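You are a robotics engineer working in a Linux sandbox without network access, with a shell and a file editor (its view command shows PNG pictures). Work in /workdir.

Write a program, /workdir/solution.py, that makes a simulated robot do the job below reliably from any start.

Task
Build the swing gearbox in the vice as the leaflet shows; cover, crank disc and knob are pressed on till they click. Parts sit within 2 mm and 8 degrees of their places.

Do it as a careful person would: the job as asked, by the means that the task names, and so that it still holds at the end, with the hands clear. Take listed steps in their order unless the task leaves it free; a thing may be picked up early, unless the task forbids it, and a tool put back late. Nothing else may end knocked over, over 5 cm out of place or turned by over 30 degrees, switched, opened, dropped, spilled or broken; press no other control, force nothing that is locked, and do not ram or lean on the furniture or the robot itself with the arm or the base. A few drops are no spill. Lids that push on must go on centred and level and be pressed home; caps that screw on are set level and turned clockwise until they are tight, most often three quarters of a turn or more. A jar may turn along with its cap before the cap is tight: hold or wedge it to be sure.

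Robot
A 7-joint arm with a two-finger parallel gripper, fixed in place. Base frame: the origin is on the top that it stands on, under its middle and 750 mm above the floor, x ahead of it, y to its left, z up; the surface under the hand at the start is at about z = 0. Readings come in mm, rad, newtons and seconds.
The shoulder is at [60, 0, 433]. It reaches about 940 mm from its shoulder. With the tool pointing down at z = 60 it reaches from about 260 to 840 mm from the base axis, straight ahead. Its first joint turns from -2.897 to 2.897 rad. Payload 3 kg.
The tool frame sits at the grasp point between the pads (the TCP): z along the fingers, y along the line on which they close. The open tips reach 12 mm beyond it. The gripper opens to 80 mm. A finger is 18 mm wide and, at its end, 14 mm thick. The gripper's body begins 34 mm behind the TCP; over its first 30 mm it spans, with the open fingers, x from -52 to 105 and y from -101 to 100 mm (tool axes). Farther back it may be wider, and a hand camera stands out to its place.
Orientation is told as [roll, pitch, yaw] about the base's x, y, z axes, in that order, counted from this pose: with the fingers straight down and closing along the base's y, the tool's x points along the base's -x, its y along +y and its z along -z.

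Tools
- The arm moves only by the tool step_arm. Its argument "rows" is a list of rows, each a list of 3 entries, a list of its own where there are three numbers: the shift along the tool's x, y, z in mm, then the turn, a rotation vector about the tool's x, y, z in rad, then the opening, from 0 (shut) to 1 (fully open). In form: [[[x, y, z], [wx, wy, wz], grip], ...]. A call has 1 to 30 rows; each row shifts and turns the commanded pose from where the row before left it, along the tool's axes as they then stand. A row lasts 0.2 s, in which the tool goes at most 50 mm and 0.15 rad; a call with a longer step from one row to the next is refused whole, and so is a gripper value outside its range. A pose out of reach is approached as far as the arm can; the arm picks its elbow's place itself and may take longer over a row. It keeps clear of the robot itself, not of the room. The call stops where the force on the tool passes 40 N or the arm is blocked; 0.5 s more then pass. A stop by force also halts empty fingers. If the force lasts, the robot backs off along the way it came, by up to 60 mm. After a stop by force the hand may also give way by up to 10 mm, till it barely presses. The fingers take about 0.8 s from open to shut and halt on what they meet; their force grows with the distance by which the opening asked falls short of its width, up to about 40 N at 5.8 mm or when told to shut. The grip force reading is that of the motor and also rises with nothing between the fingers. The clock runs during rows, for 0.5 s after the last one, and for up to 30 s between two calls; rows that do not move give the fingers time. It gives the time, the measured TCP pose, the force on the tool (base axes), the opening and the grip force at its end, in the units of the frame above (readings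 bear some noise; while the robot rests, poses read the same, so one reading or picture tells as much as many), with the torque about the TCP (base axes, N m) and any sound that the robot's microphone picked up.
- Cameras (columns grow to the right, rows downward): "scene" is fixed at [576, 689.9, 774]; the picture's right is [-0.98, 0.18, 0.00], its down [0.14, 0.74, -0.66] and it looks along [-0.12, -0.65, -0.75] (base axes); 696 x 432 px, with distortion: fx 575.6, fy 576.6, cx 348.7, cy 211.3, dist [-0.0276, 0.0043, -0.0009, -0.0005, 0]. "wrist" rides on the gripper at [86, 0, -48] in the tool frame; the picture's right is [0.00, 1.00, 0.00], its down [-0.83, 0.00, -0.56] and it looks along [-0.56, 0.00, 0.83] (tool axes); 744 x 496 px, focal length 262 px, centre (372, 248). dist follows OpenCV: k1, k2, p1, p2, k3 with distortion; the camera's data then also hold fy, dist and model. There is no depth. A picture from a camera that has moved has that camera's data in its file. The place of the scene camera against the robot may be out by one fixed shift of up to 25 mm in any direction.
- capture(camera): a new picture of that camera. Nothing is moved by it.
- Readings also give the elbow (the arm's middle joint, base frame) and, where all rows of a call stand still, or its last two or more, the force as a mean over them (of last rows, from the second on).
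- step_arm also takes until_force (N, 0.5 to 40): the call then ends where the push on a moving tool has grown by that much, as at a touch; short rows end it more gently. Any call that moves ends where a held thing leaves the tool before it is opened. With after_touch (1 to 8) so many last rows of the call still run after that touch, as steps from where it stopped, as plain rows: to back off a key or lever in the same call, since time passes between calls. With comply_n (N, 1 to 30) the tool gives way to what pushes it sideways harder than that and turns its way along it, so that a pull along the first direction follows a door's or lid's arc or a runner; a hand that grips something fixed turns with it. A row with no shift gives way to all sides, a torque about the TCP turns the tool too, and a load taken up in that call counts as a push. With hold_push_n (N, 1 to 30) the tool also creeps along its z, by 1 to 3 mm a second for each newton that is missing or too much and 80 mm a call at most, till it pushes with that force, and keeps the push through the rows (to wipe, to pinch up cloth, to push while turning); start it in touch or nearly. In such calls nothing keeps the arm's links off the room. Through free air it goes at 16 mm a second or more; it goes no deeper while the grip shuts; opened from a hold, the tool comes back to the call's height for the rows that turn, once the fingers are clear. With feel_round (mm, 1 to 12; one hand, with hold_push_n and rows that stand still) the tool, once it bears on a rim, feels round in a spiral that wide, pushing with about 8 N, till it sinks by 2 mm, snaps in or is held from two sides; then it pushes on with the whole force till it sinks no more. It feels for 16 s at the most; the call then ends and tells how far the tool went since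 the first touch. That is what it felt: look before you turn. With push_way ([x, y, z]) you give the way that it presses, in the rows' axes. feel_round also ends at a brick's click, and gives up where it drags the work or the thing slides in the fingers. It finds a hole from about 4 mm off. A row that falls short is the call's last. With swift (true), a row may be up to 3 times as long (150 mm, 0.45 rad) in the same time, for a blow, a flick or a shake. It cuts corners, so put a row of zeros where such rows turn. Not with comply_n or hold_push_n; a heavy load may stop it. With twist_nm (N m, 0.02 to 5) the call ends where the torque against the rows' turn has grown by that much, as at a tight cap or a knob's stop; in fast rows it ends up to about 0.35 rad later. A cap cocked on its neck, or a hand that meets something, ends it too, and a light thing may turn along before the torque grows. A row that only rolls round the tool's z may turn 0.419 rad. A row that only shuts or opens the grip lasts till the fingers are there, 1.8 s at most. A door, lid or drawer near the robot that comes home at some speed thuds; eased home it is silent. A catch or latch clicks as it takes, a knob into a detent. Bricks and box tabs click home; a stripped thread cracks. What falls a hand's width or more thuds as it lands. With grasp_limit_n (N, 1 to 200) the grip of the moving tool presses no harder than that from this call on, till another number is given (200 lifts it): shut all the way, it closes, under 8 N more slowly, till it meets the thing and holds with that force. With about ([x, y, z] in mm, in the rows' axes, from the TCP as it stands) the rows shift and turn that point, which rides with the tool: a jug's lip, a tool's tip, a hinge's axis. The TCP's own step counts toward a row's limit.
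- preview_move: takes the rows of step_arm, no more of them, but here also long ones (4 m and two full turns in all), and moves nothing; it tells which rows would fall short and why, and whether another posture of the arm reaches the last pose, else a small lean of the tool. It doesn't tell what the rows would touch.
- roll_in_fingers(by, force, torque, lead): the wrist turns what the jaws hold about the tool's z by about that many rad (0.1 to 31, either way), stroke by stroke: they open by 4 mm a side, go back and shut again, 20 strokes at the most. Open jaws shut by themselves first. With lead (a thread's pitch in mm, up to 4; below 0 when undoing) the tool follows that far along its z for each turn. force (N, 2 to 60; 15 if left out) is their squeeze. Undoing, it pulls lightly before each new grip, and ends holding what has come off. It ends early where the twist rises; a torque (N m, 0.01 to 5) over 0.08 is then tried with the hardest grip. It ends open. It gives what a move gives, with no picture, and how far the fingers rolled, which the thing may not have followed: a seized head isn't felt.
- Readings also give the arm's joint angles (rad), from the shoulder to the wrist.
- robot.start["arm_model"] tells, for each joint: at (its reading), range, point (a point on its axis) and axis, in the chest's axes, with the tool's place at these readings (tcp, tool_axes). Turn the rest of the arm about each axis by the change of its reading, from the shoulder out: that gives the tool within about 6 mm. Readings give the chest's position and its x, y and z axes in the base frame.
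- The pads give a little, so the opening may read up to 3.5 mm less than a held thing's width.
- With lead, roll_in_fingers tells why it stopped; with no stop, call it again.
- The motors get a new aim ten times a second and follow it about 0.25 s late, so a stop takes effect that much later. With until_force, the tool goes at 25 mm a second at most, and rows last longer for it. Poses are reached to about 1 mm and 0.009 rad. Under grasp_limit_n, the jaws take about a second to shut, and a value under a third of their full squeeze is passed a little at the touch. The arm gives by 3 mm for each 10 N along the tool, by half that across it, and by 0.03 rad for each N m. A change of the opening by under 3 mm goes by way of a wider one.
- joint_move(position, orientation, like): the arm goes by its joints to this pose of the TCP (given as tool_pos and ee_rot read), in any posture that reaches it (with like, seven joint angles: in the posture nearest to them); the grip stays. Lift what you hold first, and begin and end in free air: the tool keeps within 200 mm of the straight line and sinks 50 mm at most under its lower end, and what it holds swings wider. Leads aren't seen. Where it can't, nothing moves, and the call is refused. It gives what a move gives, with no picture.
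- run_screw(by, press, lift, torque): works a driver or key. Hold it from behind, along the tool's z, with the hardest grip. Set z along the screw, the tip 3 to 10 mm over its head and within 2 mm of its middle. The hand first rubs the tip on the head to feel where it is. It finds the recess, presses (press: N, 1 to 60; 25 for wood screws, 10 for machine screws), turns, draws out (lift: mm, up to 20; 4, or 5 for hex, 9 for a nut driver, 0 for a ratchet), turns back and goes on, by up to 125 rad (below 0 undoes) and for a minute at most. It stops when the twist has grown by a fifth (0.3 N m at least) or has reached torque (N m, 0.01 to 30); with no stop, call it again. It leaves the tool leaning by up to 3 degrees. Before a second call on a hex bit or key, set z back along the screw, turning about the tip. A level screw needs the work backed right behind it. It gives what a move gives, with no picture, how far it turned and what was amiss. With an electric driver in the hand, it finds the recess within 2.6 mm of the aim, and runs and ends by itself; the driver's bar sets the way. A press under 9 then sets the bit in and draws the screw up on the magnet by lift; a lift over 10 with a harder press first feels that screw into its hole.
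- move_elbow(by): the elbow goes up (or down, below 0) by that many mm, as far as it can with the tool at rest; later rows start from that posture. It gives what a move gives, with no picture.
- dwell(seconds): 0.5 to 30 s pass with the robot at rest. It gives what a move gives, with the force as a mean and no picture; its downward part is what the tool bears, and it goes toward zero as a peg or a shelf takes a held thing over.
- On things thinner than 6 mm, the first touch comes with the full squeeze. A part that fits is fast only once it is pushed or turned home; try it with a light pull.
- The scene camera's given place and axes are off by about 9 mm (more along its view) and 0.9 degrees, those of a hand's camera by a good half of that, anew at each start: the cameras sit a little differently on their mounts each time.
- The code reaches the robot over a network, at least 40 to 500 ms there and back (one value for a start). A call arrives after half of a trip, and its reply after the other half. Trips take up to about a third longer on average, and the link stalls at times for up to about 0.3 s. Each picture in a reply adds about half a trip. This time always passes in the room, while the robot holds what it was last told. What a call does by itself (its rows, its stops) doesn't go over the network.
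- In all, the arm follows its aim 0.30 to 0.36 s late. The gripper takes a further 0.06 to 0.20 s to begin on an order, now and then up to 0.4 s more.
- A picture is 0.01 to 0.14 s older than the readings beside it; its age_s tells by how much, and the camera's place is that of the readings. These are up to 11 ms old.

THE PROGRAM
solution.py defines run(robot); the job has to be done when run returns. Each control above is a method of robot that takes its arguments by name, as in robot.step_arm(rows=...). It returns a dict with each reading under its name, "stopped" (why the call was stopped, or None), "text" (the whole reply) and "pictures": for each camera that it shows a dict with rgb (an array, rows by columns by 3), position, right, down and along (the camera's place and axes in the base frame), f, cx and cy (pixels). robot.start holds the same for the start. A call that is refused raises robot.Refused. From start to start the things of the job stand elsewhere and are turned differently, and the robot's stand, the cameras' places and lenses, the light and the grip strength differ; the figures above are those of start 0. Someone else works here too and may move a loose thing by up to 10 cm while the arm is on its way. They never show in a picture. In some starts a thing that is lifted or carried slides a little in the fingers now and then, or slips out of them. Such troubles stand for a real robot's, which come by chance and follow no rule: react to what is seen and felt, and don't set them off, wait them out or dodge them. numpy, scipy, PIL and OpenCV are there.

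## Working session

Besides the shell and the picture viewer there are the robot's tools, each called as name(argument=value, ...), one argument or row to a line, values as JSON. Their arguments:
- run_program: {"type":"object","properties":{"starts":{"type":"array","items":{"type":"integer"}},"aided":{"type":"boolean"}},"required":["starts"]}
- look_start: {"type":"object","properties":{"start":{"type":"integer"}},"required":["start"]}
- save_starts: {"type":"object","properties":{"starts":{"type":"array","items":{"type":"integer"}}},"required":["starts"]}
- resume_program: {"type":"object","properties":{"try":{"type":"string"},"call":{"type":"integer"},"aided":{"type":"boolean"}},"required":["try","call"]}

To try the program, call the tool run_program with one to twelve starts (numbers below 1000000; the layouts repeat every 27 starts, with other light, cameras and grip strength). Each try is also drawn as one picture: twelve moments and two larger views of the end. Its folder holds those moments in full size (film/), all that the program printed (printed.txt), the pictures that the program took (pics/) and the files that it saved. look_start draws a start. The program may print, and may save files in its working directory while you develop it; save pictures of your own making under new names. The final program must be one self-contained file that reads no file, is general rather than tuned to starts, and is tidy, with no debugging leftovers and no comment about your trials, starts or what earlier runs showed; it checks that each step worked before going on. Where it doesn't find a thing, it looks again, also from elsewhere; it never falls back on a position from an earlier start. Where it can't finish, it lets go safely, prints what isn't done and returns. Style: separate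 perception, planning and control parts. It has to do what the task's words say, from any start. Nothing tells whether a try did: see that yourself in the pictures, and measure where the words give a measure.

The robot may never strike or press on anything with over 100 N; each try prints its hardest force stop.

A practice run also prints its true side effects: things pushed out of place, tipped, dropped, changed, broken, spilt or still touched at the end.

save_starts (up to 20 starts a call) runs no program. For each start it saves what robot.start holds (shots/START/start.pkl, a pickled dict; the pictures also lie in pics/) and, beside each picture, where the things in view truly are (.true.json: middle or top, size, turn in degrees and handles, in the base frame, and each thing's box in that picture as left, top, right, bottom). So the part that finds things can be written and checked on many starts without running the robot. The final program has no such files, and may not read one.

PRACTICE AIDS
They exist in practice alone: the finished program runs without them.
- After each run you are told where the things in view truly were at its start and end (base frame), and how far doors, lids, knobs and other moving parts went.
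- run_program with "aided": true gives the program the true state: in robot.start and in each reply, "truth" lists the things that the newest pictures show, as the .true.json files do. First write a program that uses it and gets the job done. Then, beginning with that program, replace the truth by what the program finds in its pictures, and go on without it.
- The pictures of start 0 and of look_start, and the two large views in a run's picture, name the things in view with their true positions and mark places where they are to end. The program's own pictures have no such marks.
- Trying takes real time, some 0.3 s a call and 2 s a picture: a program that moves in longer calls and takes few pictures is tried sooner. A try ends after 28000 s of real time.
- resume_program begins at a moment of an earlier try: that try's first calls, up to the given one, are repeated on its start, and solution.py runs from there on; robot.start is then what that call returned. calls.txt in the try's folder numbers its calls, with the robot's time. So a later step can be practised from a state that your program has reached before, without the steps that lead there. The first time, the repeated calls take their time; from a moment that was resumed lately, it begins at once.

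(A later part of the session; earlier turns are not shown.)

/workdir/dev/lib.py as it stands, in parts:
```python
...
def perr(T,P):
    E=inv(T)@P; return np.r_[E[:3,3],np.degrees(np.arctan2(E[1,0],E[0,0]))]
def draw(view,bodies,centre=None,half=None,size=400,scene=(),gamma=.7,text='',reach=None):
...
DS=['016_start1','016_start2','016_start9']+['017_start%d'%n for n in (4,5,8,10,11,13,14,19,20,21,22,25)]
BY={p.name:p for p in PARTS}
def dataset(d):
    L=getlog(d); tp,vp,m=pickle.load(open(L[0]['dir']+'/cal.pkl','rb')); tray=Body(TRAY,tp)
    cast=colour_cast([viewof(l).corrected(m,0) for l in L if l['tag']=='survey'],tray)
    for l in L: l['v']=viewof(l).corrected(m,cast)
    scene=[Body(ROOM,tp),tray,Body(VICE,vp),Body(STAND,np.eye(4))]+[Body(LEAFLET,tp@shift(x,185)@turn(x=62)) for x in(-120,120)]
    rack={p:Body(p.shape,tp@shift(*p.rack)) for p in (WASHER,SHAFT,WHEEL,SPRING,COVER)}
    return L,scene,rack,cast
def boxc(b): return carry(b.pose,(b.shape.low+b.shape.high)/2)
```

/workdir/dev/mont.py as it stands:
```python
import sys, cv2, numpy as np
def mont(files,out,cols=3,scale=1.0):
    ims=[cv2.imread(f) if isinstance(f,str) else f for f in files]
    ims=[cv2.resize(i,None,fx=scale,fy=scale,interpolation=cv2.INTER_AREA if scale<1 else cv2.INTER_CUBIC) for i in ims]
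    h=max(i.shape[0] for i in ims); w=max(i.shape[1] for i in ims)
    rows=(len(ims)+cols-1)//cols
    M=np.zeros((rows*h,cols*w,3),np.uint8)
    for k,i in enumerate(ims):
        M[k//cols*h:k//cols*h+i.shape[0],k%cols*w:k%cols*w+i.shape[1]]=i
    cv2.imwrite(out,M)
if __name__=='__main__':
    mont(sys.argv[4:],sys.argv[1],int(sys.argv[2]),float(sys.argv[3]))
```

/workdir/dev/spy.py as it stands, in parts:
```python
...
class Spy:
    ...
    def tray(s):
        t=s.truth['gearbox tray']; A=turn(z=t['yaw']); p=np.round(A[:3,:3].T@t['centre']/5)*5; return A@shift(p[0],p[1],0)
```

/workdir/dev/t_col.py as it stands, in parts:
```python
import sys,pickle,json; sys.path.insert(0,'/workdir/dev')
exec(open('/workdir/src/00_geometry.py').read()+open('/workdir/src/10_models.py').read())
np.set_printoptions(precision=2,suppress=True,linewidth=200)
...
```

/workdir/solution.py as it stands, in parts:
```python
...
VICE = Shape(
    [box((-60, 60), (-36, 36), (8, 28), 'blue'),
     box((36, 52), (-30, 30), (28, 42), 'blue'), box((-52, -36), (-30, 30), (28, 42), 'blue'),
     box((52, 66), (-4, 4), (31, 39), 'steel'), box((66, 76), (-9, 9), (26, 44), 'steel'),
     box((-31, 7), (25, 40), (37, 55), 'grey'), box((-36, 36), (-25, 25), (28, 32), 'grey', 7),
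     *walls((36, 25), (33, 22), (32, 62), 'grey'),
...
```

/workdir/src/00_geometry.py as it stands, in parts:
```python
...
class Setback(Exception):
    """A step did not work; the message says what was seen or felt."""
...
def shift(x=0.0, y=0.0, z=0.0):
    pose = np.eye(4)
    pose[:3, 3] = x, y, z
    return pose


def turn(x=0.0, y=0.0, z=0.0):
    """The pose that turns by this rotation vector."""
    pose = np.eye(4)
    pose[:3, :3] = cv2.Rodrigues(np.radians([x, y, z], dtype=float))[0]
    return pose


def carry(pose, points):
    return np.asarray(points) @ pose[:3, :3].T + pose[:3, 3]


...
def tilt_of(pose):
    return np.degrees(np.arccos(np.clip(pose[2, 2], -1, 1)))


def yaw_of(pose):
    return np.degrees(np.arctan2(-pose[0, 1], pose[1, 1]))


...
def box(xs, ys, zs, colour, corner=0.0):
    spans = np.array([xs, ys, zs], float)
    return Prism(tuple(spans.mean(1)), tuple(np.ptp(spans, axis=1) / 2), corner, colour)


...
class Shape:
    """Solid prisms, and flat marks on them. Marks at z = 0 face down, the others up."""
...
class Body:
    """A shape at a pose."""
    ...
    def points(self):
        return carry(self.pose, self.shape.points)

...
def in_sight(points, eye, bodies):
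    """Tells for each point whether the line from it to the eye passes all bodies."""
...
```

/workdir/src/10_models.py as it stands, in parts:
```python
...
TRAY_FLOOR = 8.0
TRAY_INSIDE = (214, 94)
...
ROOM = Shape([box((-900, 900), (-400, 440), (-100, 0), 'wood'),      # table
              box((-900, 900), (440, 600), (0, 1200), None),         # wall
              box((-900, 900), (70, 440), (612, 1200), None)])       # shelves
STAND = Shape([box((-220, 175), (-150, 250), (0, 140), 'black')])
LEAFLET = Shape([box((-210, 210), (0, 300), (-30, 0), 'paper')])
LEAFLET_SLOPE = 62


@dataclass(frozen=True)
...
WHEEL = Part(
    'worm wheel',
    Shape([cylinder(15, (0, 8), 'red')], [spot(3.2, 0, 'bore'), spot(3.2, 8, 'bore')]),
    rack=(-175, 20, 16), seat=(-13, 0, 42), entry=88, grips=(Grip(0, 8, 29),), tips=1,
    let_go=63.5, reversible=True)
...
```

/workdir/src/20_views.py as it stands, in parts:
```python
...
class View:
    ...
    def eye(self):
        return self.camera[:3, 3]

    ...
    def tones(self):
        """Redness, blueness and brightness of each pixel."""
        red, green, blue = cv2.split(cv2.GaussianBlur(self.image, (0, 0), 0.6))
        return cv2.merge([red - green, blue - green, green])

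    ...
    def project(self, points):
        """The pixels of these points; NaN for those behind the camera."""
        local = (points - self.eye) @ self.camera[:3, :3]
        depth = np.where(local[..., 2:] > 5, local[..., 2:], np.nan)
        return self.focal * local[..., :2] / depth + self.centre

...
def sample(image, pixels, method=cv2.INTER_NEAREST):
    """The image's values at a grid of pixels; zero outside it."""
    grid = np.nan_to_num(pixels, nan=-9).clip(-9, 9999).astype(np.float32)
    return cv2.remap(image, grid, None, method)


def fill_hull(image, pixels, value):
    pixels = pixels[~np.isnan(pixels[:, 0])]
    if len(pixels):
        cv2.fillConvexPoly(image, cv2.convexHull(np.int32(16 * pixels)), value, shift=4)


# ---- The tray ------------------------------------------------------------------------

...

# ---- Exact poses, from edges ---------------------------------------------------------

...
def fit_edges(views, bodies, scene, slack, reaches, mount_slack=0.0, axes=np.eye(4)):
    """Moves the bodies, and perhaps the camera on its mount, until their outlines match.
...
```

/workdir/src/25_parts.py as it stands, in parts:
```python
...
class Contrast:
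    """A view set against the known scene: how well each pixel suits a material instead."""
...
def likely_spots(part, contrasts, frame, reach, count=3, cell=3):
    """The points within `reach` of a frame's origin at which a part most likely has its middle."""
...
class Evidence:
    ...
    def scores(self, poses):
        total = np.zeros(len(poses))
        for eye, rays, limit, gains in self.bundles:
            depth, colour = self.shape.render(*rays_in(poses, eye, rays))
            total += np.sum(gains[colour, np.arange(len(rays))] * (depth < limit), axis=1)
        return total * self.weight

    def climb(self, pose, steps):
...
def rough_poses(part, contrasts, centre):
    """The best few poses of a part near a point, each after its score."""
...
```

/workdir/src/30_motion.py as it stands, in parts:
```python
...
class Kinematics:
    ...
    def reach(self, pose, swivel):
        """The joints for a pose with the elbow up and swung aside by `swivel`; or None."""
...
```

View /workdir/v/b.png

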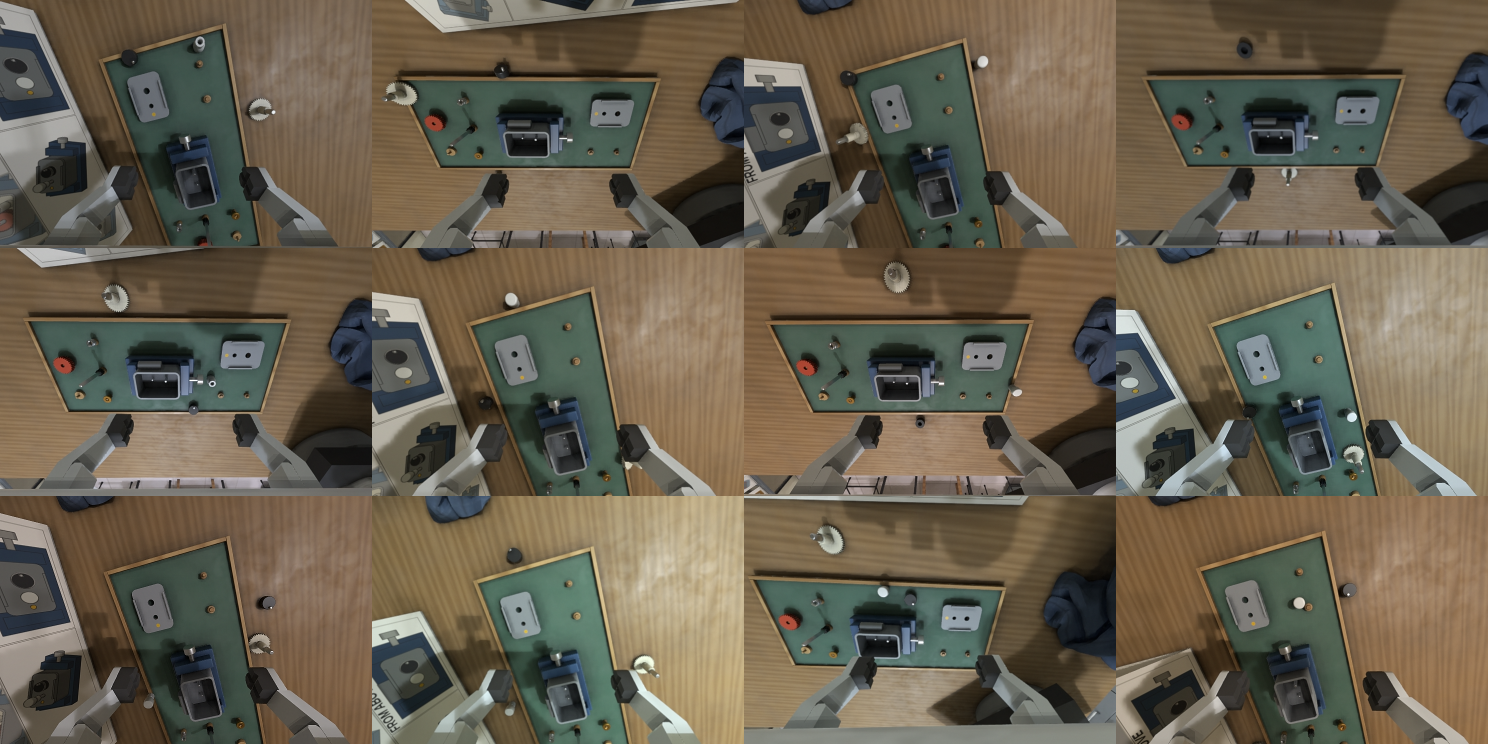

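```bash
cd /workdir && python - <<'E'
p='/workdir/src/20_views.py'; s=open(p).read()
i=s.index('# ---- The tray'); j=s.index('# ---- Exact poses')
s=s[:i]+'''# ---- The large things, from a map of the table ---------------------------------------

class TableMap:
    """The views laid flat on a grid in the xy plane of a frame, where no known body hides it."""
    CELL = 4

    def __init__(self, views, frame, reach, bodies=()):
        self.frame = frame
        self.grid = np.mgrid[-reach[0]:reach[0]:self.CELL, -reach[1]:reach[1]:self.CELL, :1].T[0]
        self.points = carry(frame, self.grid)
        tones, self.seen = [], []
        for view in views:
            pixels = view.project(self.points)
            open_to_view = in_sight(self.points.reshape(-1, 3), view.eye, bodies)
            tones.append(sample(view.tones, pixels))
            self.seen.append(sample(view.clear, pixels) * open_to_view.reshape(pixels.shape[:2]))
        self.redness, self.blueness, _ = np.moveaxis(tones, -1, 0)

    def share(self, votes):
        """For each cell, the share of the views that see it and vote for it."""
        return np.float32(np.sum(votes * self.seen, 0) / np.maximum(np.sum(self.seen, 0), 1))

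    def best_match(self, layer, stencil, yaws):
        """The score and the pose at which a stencil of (xs, ys, weight) rectangles fits best."""
        def match(yaw):
            middle = 260 // self.CELL
            window = np.zeros((2 * middle + 1,) * 2, np.float32)
            for xs, ys, weight in stencil:
                corners = carry(turn(z=yaw), list(itertools.product(xs, ys, [0])))
                fill_hull(window, corners[:, :2] / self.CELL + middle, weight)
            scores = cv2.filter2D(layer, -1, window / np.sum(window > 0))
            _, score, _, (column, row) = cv2.minMaxLoc(scores)
            return score, yaw, row, column

        _, rough, _, _ = max(map(match, yaws))
        score, yaw, row, column = max(map(match, range(rough - 4, rough + 5)))
        return score, self.frame @ shift(*self.grid[row, column]) @ turn(z=yaw)


def find_tray(views):
    """The rough pose of the tray, from its green floor amid the wood; None if it isn't seen."""
    table = TableMap(views, shift(500, 0, TRAY_FLOOR), (500, 700))
    green = table.share((table.redness < -0.08) & (table.blueness < 0.02))
    stencil = [(*np.outer(TRAY_INSIDE, (-1, 1)), 1)]
    score, pose = table.best_match(green - table.share(table.redness > 0.07), stencil, range(0, 180, 6))

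    def likeness(pose):
        """The wheel lies at one end of the tray, and the robot stands before it."""
        at_wheel = norm(table.points - carry(pose, WHEEL.rack), axis=-1) < 55
        return min(table.share(table.redness > 0.5)[at_wheel].sum() / 6, 2) + (inv(pose)[1, 3] < 0)

    if score < 0.3:
        return None
    return max((pose @ shift(z=-TRAY_FLOOR) @ turn(z=flip) for flip in (0, 180)), key=likeness)


def find_obstacles(views, tray):
    """The room, the robot's stand, the leaflet, and other large things on the table."""
    def other_than_wood(table):
        return table.share(table.redness - table.blueness < 0.25)

    known = [Body(ROOM, tray.pose), Body(STAND, np.eye(4))]
    table = TableMap(views, tray.pose @ shift(y=225), (480, 105))
    stencil = [((-210, 210), (0, 16), 1), ((-210, 210), (-20, -4), -1)]
    score, foot = table.best_match(other_than_wood(table), stencil, range(-16, 17, 4))
    if score < 0.5:
        raise Setback('the leaflet is not seen')
    known.append(Body(LEAFLET, foot @ turn(x=LEAFLET_SLOPE)))

    table = TableMap(views, tray.pose, (560, 300), [tray, *known])
    heaps = cv2.morphologyEx(np.uint8(other_than_wood(table) > 0.9), cv2.MORPH_OPEN, np.ones((12, 12)))
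    count, labels = cv2.connectedComponents(heaps)
    for label in range(1, count):
        cells = table.grid[labels == label]
        xs, ys, _ = zip(cells.min(0) - 15, cells.max(0) + 15)
        known.append(Body(Shape([box(xs, ys, (0, HEAP_HEIGHT), None, 30)]), tray.pose))
    return known


'''+s[j:]
open(p,'w').write(s)
p='/workdir/src/10_models.py'; s=open(p).read()
s=s.replace("LEAFLET_SLOPE = 62\n","LEAFLET_SLOPE = 62\nHEAP_HEIGHT = 60\n")
open(p,'w').write(s)
E
cat > dev/t_obs.py <<'E'
from lib import *
for d in DS:
    n=int(d.split('start')[1]); L,scene,rack,cast=dataset(d); t=time.time(); T=scene[1].pose
    try: O=find_obstacles([l['v'] for l in L if l['tag']=='survey'],scene[1])
    except Setback as e: print(n,e); continue
    tl=L[-1]['truth']['gearbox leaflet']; TL=shift(*tl['centre'][:2])@turn(z=tl['yaw'])@shift(y=-96)
    print(n,perr(TL,O[2].pose),[(o.shape.low[:2],o.shape.high[:2]) for o in O[3:]],'%.1f'%(time.time()-t))
E
cd dev; python t_obs.py; cat t_tray.py; python t_tray.py
```

```text
1 [11.73  4.58  0.48  0.03] [(array([309., -39.]), array([571., 191.]))] 0.1
2 [1.54 4.33 0.01 0.05] [] 0.1
9 [-1.37  3.53  0.75  0.  ] [(array([309.,  17.]), array([403., 143.])), (array([393., 189.]), array([527., 311.]))] 0.1
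4 [ 9.92  5.54 -0.11 -1.  ] [(array([309., -63.]), array([571., 183.])), (array([401., 201.]), array([527., 311.]))] 0.1
5 [5.22 5.29 0.43 0.01] [(array([309.,  21.]), array([395., 143.])), (array([397., 189.]), array([535., 311.]))] 0.1
8 [-9.46  4.42  0.73  0.07] [(array([313.,  21.]), array([399., 115.])), (array([401., 201.]), array([527., 311.]))] 0.1
10 [-8.69  6.21  0.46 -0.97] [(array([309., -59.]), array([539., 143.]))] 0.1
11 [0.29 4.81 0.12 0.04] [(array([309.,  21.]), array([395., 143.])), (array([393., 181.]), array([543., 311.]))] 0.1
13 [ 9.32  5.34  0.47 -0.  ] [(array([309., -47.]), array([495., 143.])), (array([393., 177.]), array([543., 311.]))] 0.1
14 [9.82 4.19 0.11 0.06] [(array([309., -63.]), array([547., 139.])), (array([401., 201.]), array([527., 311.]))] 0.1
19 [-5.04  3.64 -0.48  0.01] [(array([309., -87.]), array([571., 139.])), (array([393., 181.]), array([543., 311.]))] 0.1
20 [1.94 5.68 0.78 0.02] [(array([309., -59.]), array([523., 139.]))] 0.1
21 [ 6.67  6.93  0.45 -0.94] [] 0.1
22 [-5.46  5.11  0.14 -0.96] [(array([309., -43.]), array([479., 147.])), (array([441., 249.]), array([523., 311.]))] 0.1
25 [-0.88  6.74 -0.   -0.91] [] 0.1
from lib import *
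for n in range(28):
    s=shot(n); t=time.time(); V=[View.of(s['pictures'][c],toolof(s),80) for c in('scene','wrist')]
    P=find_tray(V); t1=time.time()-t; T=truth_tray(n)
    K=Kinematics(s); R=Router(K); R.hub=carry(P,(0,-60,0))[:2]
    scene=[Body(ROOM,P),Body(TRAY,P),Body(VICE,P),Body(STAND,np.eye(4))]+[Body(LEAFLET,P@shift(x,150)@turn(x=62)) for x in(-120,120)]
    q=np.array(s['joint angles']); o=''; r0=R.arm_room(q,scene),hand_room(toolof(s),80,scene)
    try:
        for p in survey_poses(R,scene[1],scene):
            st=R.route(q,p,80,np.zeros((0,3)),scene); q=st[-1][1]; o+=f' {len(st)}:{q[2]:.1f},{q[6]:.1f},{R.arm_room(q,scene):.0f}'
    except Setback as e: o+=str(e)
    print(n,perr(T,P),'%.1f %.1f'%(t1,time.time()-t),np.array(r0),o)Traceback (most recent call last):
  File "/workdir/dev/t_tray.py", line 5, in <module>
    K=Kinematics(s); R=Router(K); R.hub=carry(P,(0,-60,0))[:2]
                       ~~~~~~^^^
TypeError: Router.__init__() missing 1 required positional argument: 'tray'
```

```bash
cd /workdir && sed -i 's/stencil = \[((-210, 210), (0, 16), 1), ((-210, 210), (-20, -4), -1)\]/stencil = [((-210, 210), (4, 16), 1), ((-210, 210), (-16, 0), -1)]/; s/np.ones((12, 12))/np.ones((8, 8))/' src/20_views.py && cd dev && python t_obs.py | sed 's/array//g' && sed -i 's/R=Router(K); R.hub=carry(P,(0,-60,0))\[:2\]/R=Router(K,Body(TRAY,P))/' t_tray.py && python t_tray.py | cut -c1-50
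```

```text
1 [11.66  0.58  0.48  0.03] [(([309., -39.]), ([571., 199.])), (([393., 205.]), ([507., 311.])), (([-123.,  269.]), ([-65., 311.]))] 0.1
2 [1.54 0.33 0.01 0.05] [(([309.,  17.]), ([387., 111.]))] 0.1
9 [-1.72 -0.46  0.75  0.  ] [(([309., -39.]), ([447., 143.])), (([393., 169.]), ([535., 311.]))] 0.1
4 [10.48  1.58 -0.11 -1.  ] [(([309., -63.]), ([571., 195.])), (([389., 173.]), ([535., 311.]))] 0.1
5 [5.15 1.29 0.43 0.01] [(([309., -35.]), ([439., 147.])), (([393., 169.]), ([543., 311.]))] 0.1
8 [-9.87  0.44  0.73  0.07] [(([309., -35.]), ([439., 147.])), (([393., 177.]), ([531., 311.]))] 0.1
10 [-8.34  2.23  0.46 -0.97] [(([309., -91.]), ([571., 143.])), (([393., 193.]), ([515., 311.]))] 0.1
11 [0.22 0.81 0.12 0.04] [(([309., -31.]), ([435., 155.])), (([389., 161.]), ([551., 311.]))] 0.1
13 [ 9.18  1.34  0.47 -0.  ] [(([309., -59.]), ([523., 147.])), (([393., 161.]), ([551., 311.]))] 0.1
14 [10.31  0.22  0.11  0.06] [(([309., -91.]), ([571., 143.])), (([393., 177.]), ([535., 311.]))] 0.1
19 [-9.31 -0.07 -0.48  0.01] [(([309., -91.]), ([571., 143.])), (([389., 169.]), ([547., 311.]))] 0.1
20 [1.8  1.68 0.78 0.02] [(([309., -67.]), ([539., 143.])), (([393., 193.]), ([507., 311.]))] 0.1
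21 [ 6.53  2.93  0.45 -0.94] [(([309.,  13.]), ([391., 115.])), (([393., 197.]), ([515., 311.]))] 0.1
22 [-5.53  1.11  0.14 -0.96] [(([309., -55.]), ([507., 147.])), (([393., 181.]), ([531., 311.]))] 0.1
25 [-0.73  2.75 -0.   -0.91] [(([309., -15.]), ([423., 147.])), (([393., 197.]), ([515., 311.]))] 0.1
0 [-0.63  3.7   0.   -0.  ] 0.2 0.5 [78. 12.]  1:0
1 [-16.  13.   0.   1.] 0.2 0.6 [11.11 12.  ]  2:0
2 [-6.29  9.36  0.   -0.  ] 0.2 0.6 [78. 12.]  1:0
3 [-5.38  9.36  0.   -0.  ] 0.2 0.6 [78. 12.]  1:0
4 [-4.  1.  0.  0.] 0.2 0.7 [ 6.76 12.  ]  2:0.0,-
5 [10.68  3.7   0.   -0.  ] 0.2 0.5 [31.84 12.  ] 
6 [-2. 11.  0.  2.] 0.2 0.6 [60.88 12.  ]  1:0.0,-
7 [8. 9. 0. 1.] 0.2 0.6 [78. 12.]  1:0.0,-1.5,78 1
8 [ 2. -5.  0.  0.] 0.2 0.5 [68.03 12.  ]  1:0.0,-
9 [10.68  3.7   0.   -0.  ] 0.2 0.6 [10.85 12.  ] 
10 [ 2. -1.  0.  0.] 0.2 0.6 [ 3.1 12. ]  1:0.0,-1
11 [13.51  0.87  0.   -0.  ] 0.2 0.5 [59.51 12.  ]
12 [-14.   3.   0.   1.] 0.2 0.6 [ 2.81 12.  ]  1:
13 [ 2. -5.  0. -1.] 0.2 0.6 [11.94 12.  ]  1:0.0,
14 [6. 7. 0. 0.] 0.2 0.3 [-6.44 12.  ] there is no
15 [ 9.68 17.84  0.   -0.  ] 0.2 0.6 [78. 12.]  1:
16 [-3.11  0.87  0.   -0.  ] 0.2 0.6 [25.21 12.  ]
17 [10.  7.  0.  0.] 0.2 0.6 [34.1 12. ]  1:0.0,-1
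18 [-10.  15.   0.  -2.] 0.2 0.6 [ 8.21 12.  ]  1:
19 [10. -1.  0.  0.] 0.2 0.3 [-19.08  12.  ] there
20 [55.84 29.16  0.    2.  ] 0.2 0.7 [78. 12.]  1:
21 [-2.55  6.53  0.   -0.  ] 0.2 0.6 [78. 12.]  1:
22 [ -5.94 -18.93   0.    -0.  ] 0.2 0.5 [-16.31  
23 [ 4. -3.  0.  0.] 0.2 0.5 [78. 12.]  1:0.0,-1.5
24 [-34.  11.   0.   0.] 0.2 0.6 [32.41 12.  ]  1:
25 [-0.63  9.36  0.   -0.  ] 0.2 0.5 [78. 12.]  1:
26 [-0.28  9.36  0.   -0.  ] 0.2 0.5 [78. 12.]  1:
27 [ 5.03  9.36  0.   -0.  ] 0.2 0.5 [32.09 12.  ]
```

```bash
cd /workdir && python - <<'E'
p='/workdir/dev/lib.py'; s=open(p).read()
s=s.replace("scene=[Body(ROOM,tp),tray,Body(VICE,vp),Body(STAND,np.eye(4))]+[Body(LEAFLET,tp@shift(x,185)@turn(x=62)) for x in(-120,120)]","scene=[Body(VICE,vp),tray]+find_obstacles([l['v'] for l in L if l['tag']=='survey'],tray)")
s+='''
def closeviews(L,p):
    S=[l for l in L if l['tag']==p.name]; t=S[-1]['truth'][p.name]
    S2=[l for l in S if norm(np.subtract(l['truth'][p.name]['centre'],t['centre']))<2]
    if len(S2)<2: S2=[l for l in S if l not in S2 or 0] if False else [l for l in S if norm(np.subtract(l['truth'][p.name]['centre'],t['centre']))>=2]
    return [l['v'] for l in S2],S2[-1]['truth'][p.name]
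'''
open(p,'w').write(s)
E
cat > dev/t_pose.py <<'E'
from lib import *
p=BY[sys.argv[1]]; ims=[]; res={}
for d in (sys.argv[2:] or DS):
    L,scene,rack,cast=dataset(d); sc=scene+list(rack.values()); V,tr=closeviews(L,p); t=time.time()
    C=[Contrast(v,sc) for v in V]
    sp=likely_spots(p,C,shift(*tr['centre'][:2]),(45,45),1)[0]; t1=time.time()
    R=rough_poses(p,C,sp); t2=time.time(); b0=Body(p.shape,R[0][1])
    [b],[sh],_=fit_edges(V,[b0],sc,(2,2,2,8,8,20 if p.keyed else 0),(4,3,2,1.5),axes=b0.pose)
    P=b.points; alt=[s for s,q in R if (q[:3,2]@b.pose[:3,2])<.7]
    print(d,len(V),'spot %.0f'%norm(sp-b.middle),'sc %.2f alt %.2f'%(R[0][0],alt[0] if alt else 0),'T %.0f>%.1f (%s)'%(tilt_of(b0.pose),tilt_of(b.pose),tr.get('tilt')),'mv %.1f'%norm(b.middle-b0.middle),boxc(b)-tr['centre'],'z',np.array([P[:,2].min(),P[:,2].max()]),tr['foot_top_z'],'yaw %.0f %s'%(yaw_of(b.pose),tr['yaw']) if p.keyed else '','sh %.2f'%sh,'%.1f %.1f %.1f'%(t1-t,t2-t1,time.time()-t2))
    res[d]=b.pose
    for v in (V*2)[:3]: ims.append(draw(v,[b],boxc(b),p.shape.radius*1.3,160,sc,text=d[9:]))
mont(ims,'/workdir/v/a.png',9); pickle.dump(res,open(f'/workdir/dev/pose_{p.name[-4:]}.pkl','wb'))
E
cd dev; python t_pose.py 'crank gear'
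```

```text
016_start1 4 spot 4 sc 0.35 alt 0.34 T 3>1.3 (0) mv 1.7 [-0.37  0.02 -0.95] z [-0.85 40.64] [0.0, 41.0]  sh 0.56 0.5 0.2 0.1
016_start2 4 spot 2 sc 0.35 alt 0.33 T 31>32.4 (37) mv 0.3 [ 1.37 -2.55  1.26] z [ 1.15 47.72] [-2.0, 56.0]  sh 0.44 0.3 0.3 0.1
016_start9 4 spot 6 sc 0.34 alt 0.30 T 17>14.9 (17) mv 1.2 [-0.18  0.07 -0.08] z [ 8.41 53.76] [6.0, 59.0]  sh 0.61 0.4 0.3 0.1
017_start4 4 spot 3 sc 0.27 alt 0.24 T 23>24.8 (25) mv 1.5 [-0.36  0.53 -1.14] z [-1.43 45.14] [-3.0, 55.0]  sh 0.53 0.6 0.3 0.1
017_start5 4 spot 6 sc 0.43 alt 0.42 T 3>1.3 (0) mv 0.8 [-0.06  0.53  0.04] z [ 0.12 41.63] [0.0, 41.0]  sh 0.47 0.4 0.3 0.1
017_start8 4 spot 6 sc 0.33 alt 0.30 T 0>1.6 (0) mv 1.9 [-0.47  0.11 -0.63] z [-0.65 40.97] [0.0, 41.0]  sh 0.61 0.5 0.3 0.1
017_start10 4 spot 6 sc 0.28 alt 0.19 T 32>36.1 (38) mv 1.8 [-0.17 -0.11  0.01] z [-0.34 45.93] [-4.0, 58.0]  sh 0.59 0.3 0.2 0.2
017_start11 3 spot 5 sc 0.29 alt 0.27 T 0>1.6 (0) mv 0.8 [ 0.25  0.02 -0.61] z [-0.62 41.  ] [0.0, 41.0]  sh 0.57 0.3 0.2 0.1
017_start13 4 spot 1 sc 0.12 alt 0.11 T 131>134.9 (0) mv 1.5 [ -6.99  -2.97 -26.34] z [-14.63  30.09] [8.0, 49.0]  sh 0.37 0.3 0.2 0.1
017_start14 4 spot 4 sc 0.30 alt 0.29 T 4>0.9 (0) mv 2.0 [-0.07 -0.52 -1.4 ] z [-1.18 40.16] [0.0, 41.0]  sh 0.55 0.3 0.2 0.1
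017_start19 4 spot 6 sc 0.35 alt 0.34 T 175>173.4 (0) mv 1.7 [  0.48   0.81 -34.92] z [-34.74   8.54] [0.0, 41.0]  sh 0.46 0.4 0.2 0.1
017_start20 3 spot 5 sc 0.44 alt 0.41 T 0>1.5 (0) mv 0.9 [ 0.17 -0.27  0.16] z [ 0.19 41.76] [0.0, 41.0]  sh 0.55 0.2 0.2 0.1
017_start21 4 spot 2 sc 0.29 alt 0.25 T 3>1.9 (0) mv 0.7 [-0.48 -0.88 -0.54] z [12.35 54.08] [13.0, 54.0]  sh 0.49 0.3 0.2 0.1
017_start22 4 spot 5 sc 0.19 alt 0.16 T 3>1.6 (0) mv 1.0 [ 0.29  0.35 -0.28] z [-0.28 41.32] [0.0, 41.0]  sh 0.54 0.4 0.2 0.1
017_start25 4 spot 7 sc 0.21 alt 0.12 T 113>111.6 (112) mv 2.1 [-0.29  0.74 -0.4 ] z [-1.08 35.16] [-18.0, 39.0]  sh 0.51 0.3 0.2 0.1
```

View /workdir/v/a.png

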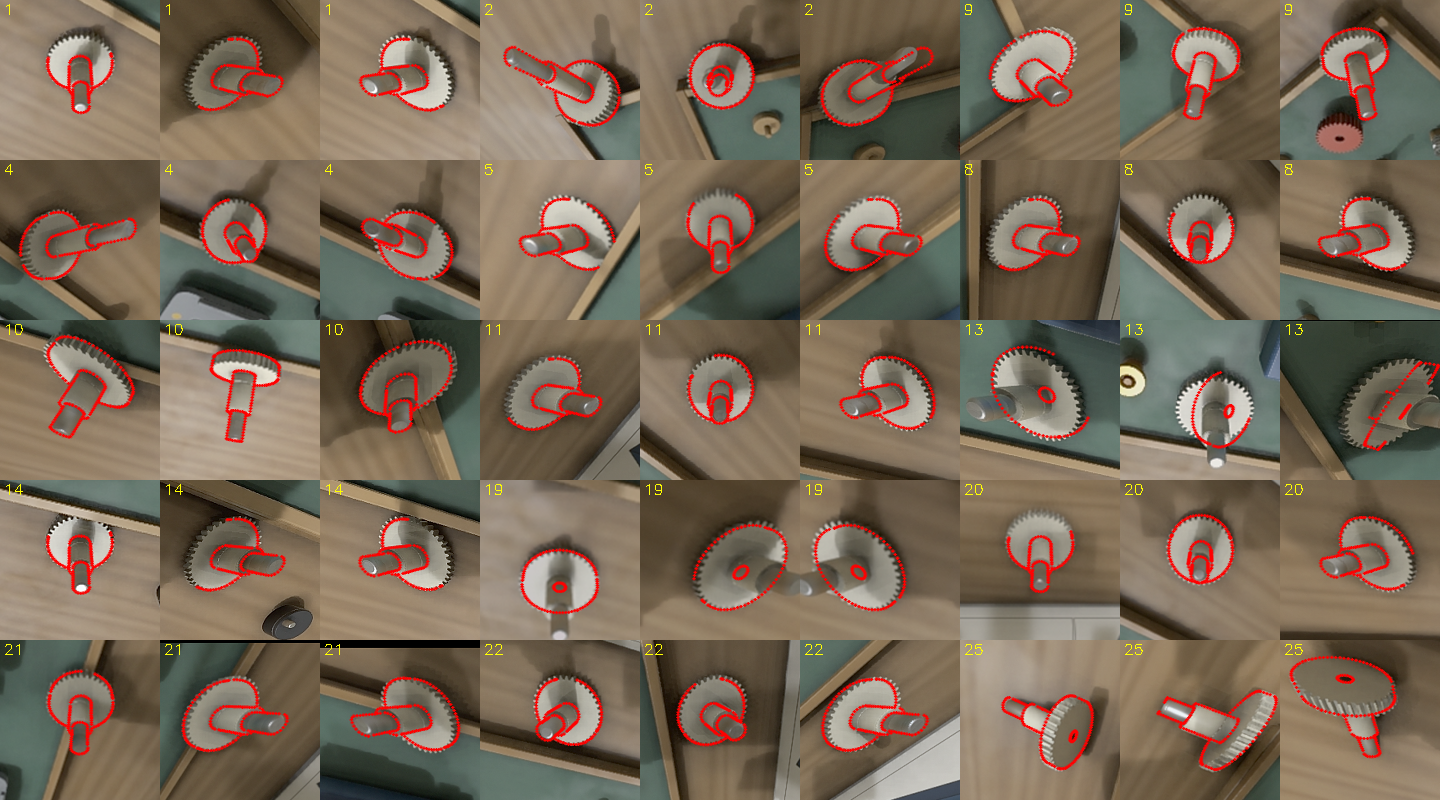

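```bash
cd /workdir && python - <<'E'
p='/workdir/src/25_parts.py'; s=open(p).read()
s=s.replace('''        return total * self.weight
''','''        sunk = -np.min(poses[:, 2, :3] @ self.shape.points.T + poses[:, 2, 3:], axis=1)
        return total * self.weight - 0.03 * np.maximum(sunk - 1, 0)
''')
open(p,'w').write(s)
E
cd dev; python t_pose.py 'crank gear' | cut -c1-70; python t_pose.py 'crank disc'; cp ../v/a.png ../v/b.png; python t_pose.py 'pull knob'
```

```text
016_start1 4 spot 4 sc 0.35 alt 0.18 T 3>0.9 (0) mv 1.2 [-0.36 -0.03 -
016_start2 4 spot 3 sc 0.35 alt 0.31 T 33>37.0 (37) mv 1.5 [ 0.63 -0.6
016_start9 4 spot 6 sc 0.33 alt 0.22 T 16>15.0 (17) mv 1.1 [-0.06 -0.0
017_start4 4 spot 3 sc 0.27 alt 0.21 T 26>25.1 (25) mv 1.5 [-0.36  0.5
017_start5 4 spot 7 sc 0.43 alt 0.28 T 3>1.2 (0) mv 0.6 [-0.49  0.99  
017_start8 4 spot 6 sc 0.33 alt 0.23 T 0>1.6 (0) mv 1.9 [-0.47  0.11 -
017_start10 4 spot 6 sc 0.29 alt 0.18 T 32>36.3 (38) mv 0.7 [-0.16 -0.
017_start11 3 spot 5 sc 0.29 alt 0.10 T 0>1.6 (0) mv 0.8 [ 0.25  0.02 
017_start13 4 spot 4 sc 0.11 alt 0.05 T 0>0.2 (0) mv 0.5 [-0.36 -0.08 
017_start14 4 spot 4 sc 0.31 alt 0.14 T 3>0.5 (0) mv 1.8 [-0.07 -0.46 
017_start19 4 spot 4 sc 0.35 alt 0.12 T 3>0.8 (0) mv 2.0 [-0.15 -0.59 
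017_start20 3 spot 5 sc 0.45 alt 0.22 T 3>1.4 (0) mv 0.5 [ 0.27 -0.15 
017_start21 4 spot 2 sc 0.29 alt 0.19 T 3>1.9 (0) mv 0.7 [-0.48 -0.88 
017_start22 4 spot 5 sc 0.19 alt 0.06 T 3>2.2 (0) mv 0.8 [ 0.63  1.07 
017_start25 4 spot 7 sc 0.20 alt 0.09 T 113>111.4 (112) mv 2.2 [-0.26 
016_start1 4 spot 4 sc 0.25 alt 0.22 T 98>95.7 (21) mv 0.2 [ 1.25  1.42 -2.94] z [ 4.82 27.79] [6.0, 32.0] yaw 93 -140.0 sh 0.44 0.3 0.3 0.1
016_start2 3 spot 1 sc 0.41 alt 0.38 T 4>7.2 (0) mv 1.0 [ 0.23 -0.83 -0.5 ] z [-1.82 15.69] [0.0, 16.0] yaw 158 170.0 sh 0.76 0.2 0.2 0.1
016_start9 4 spot 5 sc 0.46 alt 0.42 T 124>124.9 (55) mv 0.7 [-3.06  3.06 -2.1 ] z [-1.27 24.49] [-4.0, 30.0] yaw 132 -162.0 sh 0.64 0.4 0.3 0.1
017_start4 4 spot 3 sc 0.28 alt 0.27 T 53>55.1 (0) mv 1.2 [ 1.89  0.65 -0.92] z [ 6.5  30.81] [13.0, 29.0] yaw -28 -68.0 sh 0.43 0.3 0.3 0.1
017_start5 3 spot 5 sc 0.75 alt 0.70 T 145>160.3 (162) mv 0.9 [0.44 0.14 0.46] z [-1.61 17.7 ] [-6.0, 18.0] yaw 119 50.0 sh 0.75 0.3 0.3 0.1
017_start8 4 spot 3 sc 0.39 alt 0.38 T 94>86.0 (15) mv 0.6 [-0.35  0.77 -4.45] z [ 2.02 24.73] [8.0, 29.0] yaw -79 -96.0 sh 0.45 0.3 0.4 0.1
017_start10 4 spot 2 sc 0.35 alt 0.28 T 17>7.5 (0) mv 2.2 [-0.38  0.73  0.29] z [-1.08 16.34] [0.0, 16.0] yaw 2 0.0 sh 0.70 0.3 0.3 0.1
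017_start11 4 spot 4 sc 0.62 alt 0.54 T 168>164.2 (162) mv 0.3 [-0.59  0.33 -0.63] z [-1.   16.07] [-6.0, 18.0] yaw 2 141.0 sh 0.69 0.3 0.3 0.1
017_start13 4 spot 5 sc 0.24 alt 0.23 T 95>92.1 (19) mv 0.8 [ 0.97 -1.68 -3.63] z [ 4.27 26.66] [6.0, 32.0] yaw -51 144.0 sh 0.47 0.3 0.4 0.1
017_start14 4 spot 3 sc 0.63 alt 0.51 T 0>1.3 (0) mv 1.2 [-0.11 -0.15 -0.61] z [-0.86 15.42] [0.0, 16.0] yaw 178 176.0 sh 0.80 0.2 0.3 0.1
017_start19 4 spot 1 sc 0.44 alt 0.36 T 4>1.3 (0) mv 0.9 [-0.29 -0.24 -0.5 ] z [-0.75 15.38] [0.0, 16.0] yaw 19 20.0 sh 0.66 0.3 0.3 0.1
017_start20 4 spot 5 sc 0.35 alt 0.34 T 98>104.4 (0) mv 1.0 [ 2.01  0.76 -1.13] z [ 3.47 27.51] [8.0, 24.0] yaw 27 177.0 sh 0.48 0.5 0.3 0.1
017_start21 4 spot 1 sc 0.44 alt 0.37 T 4>3.5 (0) mv 0.8 [ 0.4  -0.46 -0.27] z [-0.93 16.01] [0.0, 16.0] yaw 163 158.0 sh 0.78 0.3 0.3 0.1
017_start22 4 spot 1 sc 0.65 alt 0.53 T 0>0.7 (0) mv 0.9 [-0.17  0.05 -0.81] z [-0.94 15.28] [0.0, 16.0] yaw 93 93.0 sh 0.76 0.4 0.3 0.1
017_start25 4 spot 4 sc 0.30 alt 0.30 T 94>88.4 (0) mv 0.3 [ 1.25  1.39 -2.93] z [ 6.86 29.15] [13.0, 29.0] yaw 24 -22.0 sh 0.49 0.4 0.3 0.1
016_start1 4 spot 3 sc 0.37 alt 0.34 T 173>178.2 (180) mv 1.3 [-0.19  0.41 -1.16] z [ 7.08 28.55] [8.0, 29.0]  sh 0.55 0.6 0.2 0.1
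016_start2 3 spot 4 sc 0.23 alt 0.23 T 174>179.1 (180) mv 0.6 [-0.3  -0.06 -1.54] z [ 6.82 28.07] [8.0, 29.0]  sh 0.54 0.3 0.1 0.1
016_start9 4 spot 9 sc 0.59 alt 0.35 T 0>1.6 (0) mv 1.2 [-0.3  -0.28 -1.06] z [-0.75 20.68] [0.0, 21.0]  sh 0.54 0.3 0.2 0.1
017_start4 4 spot 10 sc 0.59 alt 0.45 T 5>2.2 (0) mv 0.9 [-0.38  0.18 -1.92] z [-1.68 19.89] [0.0, 21.0]  sh 0.57 0.4 0.3 0.1
017_start5 4 spot 9 sc 0.44 alt 0.27 T 0>4.1 (0) mv 1.2 [-0.65 -0.21 -0.92] z [-0.89 21.16] [0.0, 21.0]  sh 0.51 0.6 0.2 0.1
017_start8 4 spot 3 sc 0.44 alt 0.35 T 180>179.4 (180) mv 1.0 [-0.05  0.19 -1.  ] z [ 7.42 28.57] [8.0, 29.0]  sh 0.58 0.5 0.2 0.1
017_start10 4 spot 1 sc 0.58 alt 0.37 T 0>1.6 (0) mv 1.4 [-0.18  0.41 -1.27] z [-0.97 20.46] [0.0, 21.0]  sh 0.61 0.3 0.2 0.1
017_start11 3 spot 5 sc 0.17 alt 0.04 T 0>2.6 (0) mv 1.2 [-0.28  0.82 -1.85] z [11.35 33.02] [13.0, 34.0]  sh 0.55 0.4 0.2 0.1
017_start13 4 spot 10 sc 0.08 alt -0.04 T 6>3.4 (0) mv 2.1 [-0.95 -0.16 -1.32] z [ 6.79 28.67] [8.0, 29.0]  sh 0.59 0.3 0.2 0.1
017_start14 4 spot 5 sc 0.62 alt 0.31 T 0>2.5 (0) mv 0.9 [ 0.1  -0.14 -1.83] z [11.38 33.03] [13.0, 34.0]  sh 0.56 0.3 0.2 0.1
017_start19 3 spot 2 sc 0.80 alt 0.54 T 0>1.5 (0) mv 0.3 [-0.26 -0.21 -1.92] z [-1.6  19.81] [0.0, 21.0]  sh 0.61 0.4 0.2 0.1
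017_start20 4 spot 1 sc 0.30 alt 0.13 T 7>2.3 (0) mv 0.9 [ 0.59 -0.5  -0.45] z [ 7.77 29.39] [8.0, 29.0]  sh 0.48 0.6 0.2 0.1
017_start21 3 spot 2 sc 0.52 alt 0.24 T 0>2.9 (0) mv 1.5 [-0.56 -0.52 -1.28] z [-1.12 20.63] [0.0, 21.0]  sh 0.44 0.3 0.1 0.1
017_start22 3 spot 2 sc 0.11 alt -0.11 T 0>3.7 (0) mv 0.9 [ 0.67  0.5  -1.56] z [ 6.51 28.46] [8.0, 29.0]  sh 0.55 0.3 0.1 0.1
017_start25 4 spot 4 sc 0.30 alt 0.20 T 180>178.2 (180) mv 0.8 [-0.25  0.32 -1.63] z [ 6.61 28.08] [8.0, 29.0]  sh 0.52 0.5 0.2 0.1
```

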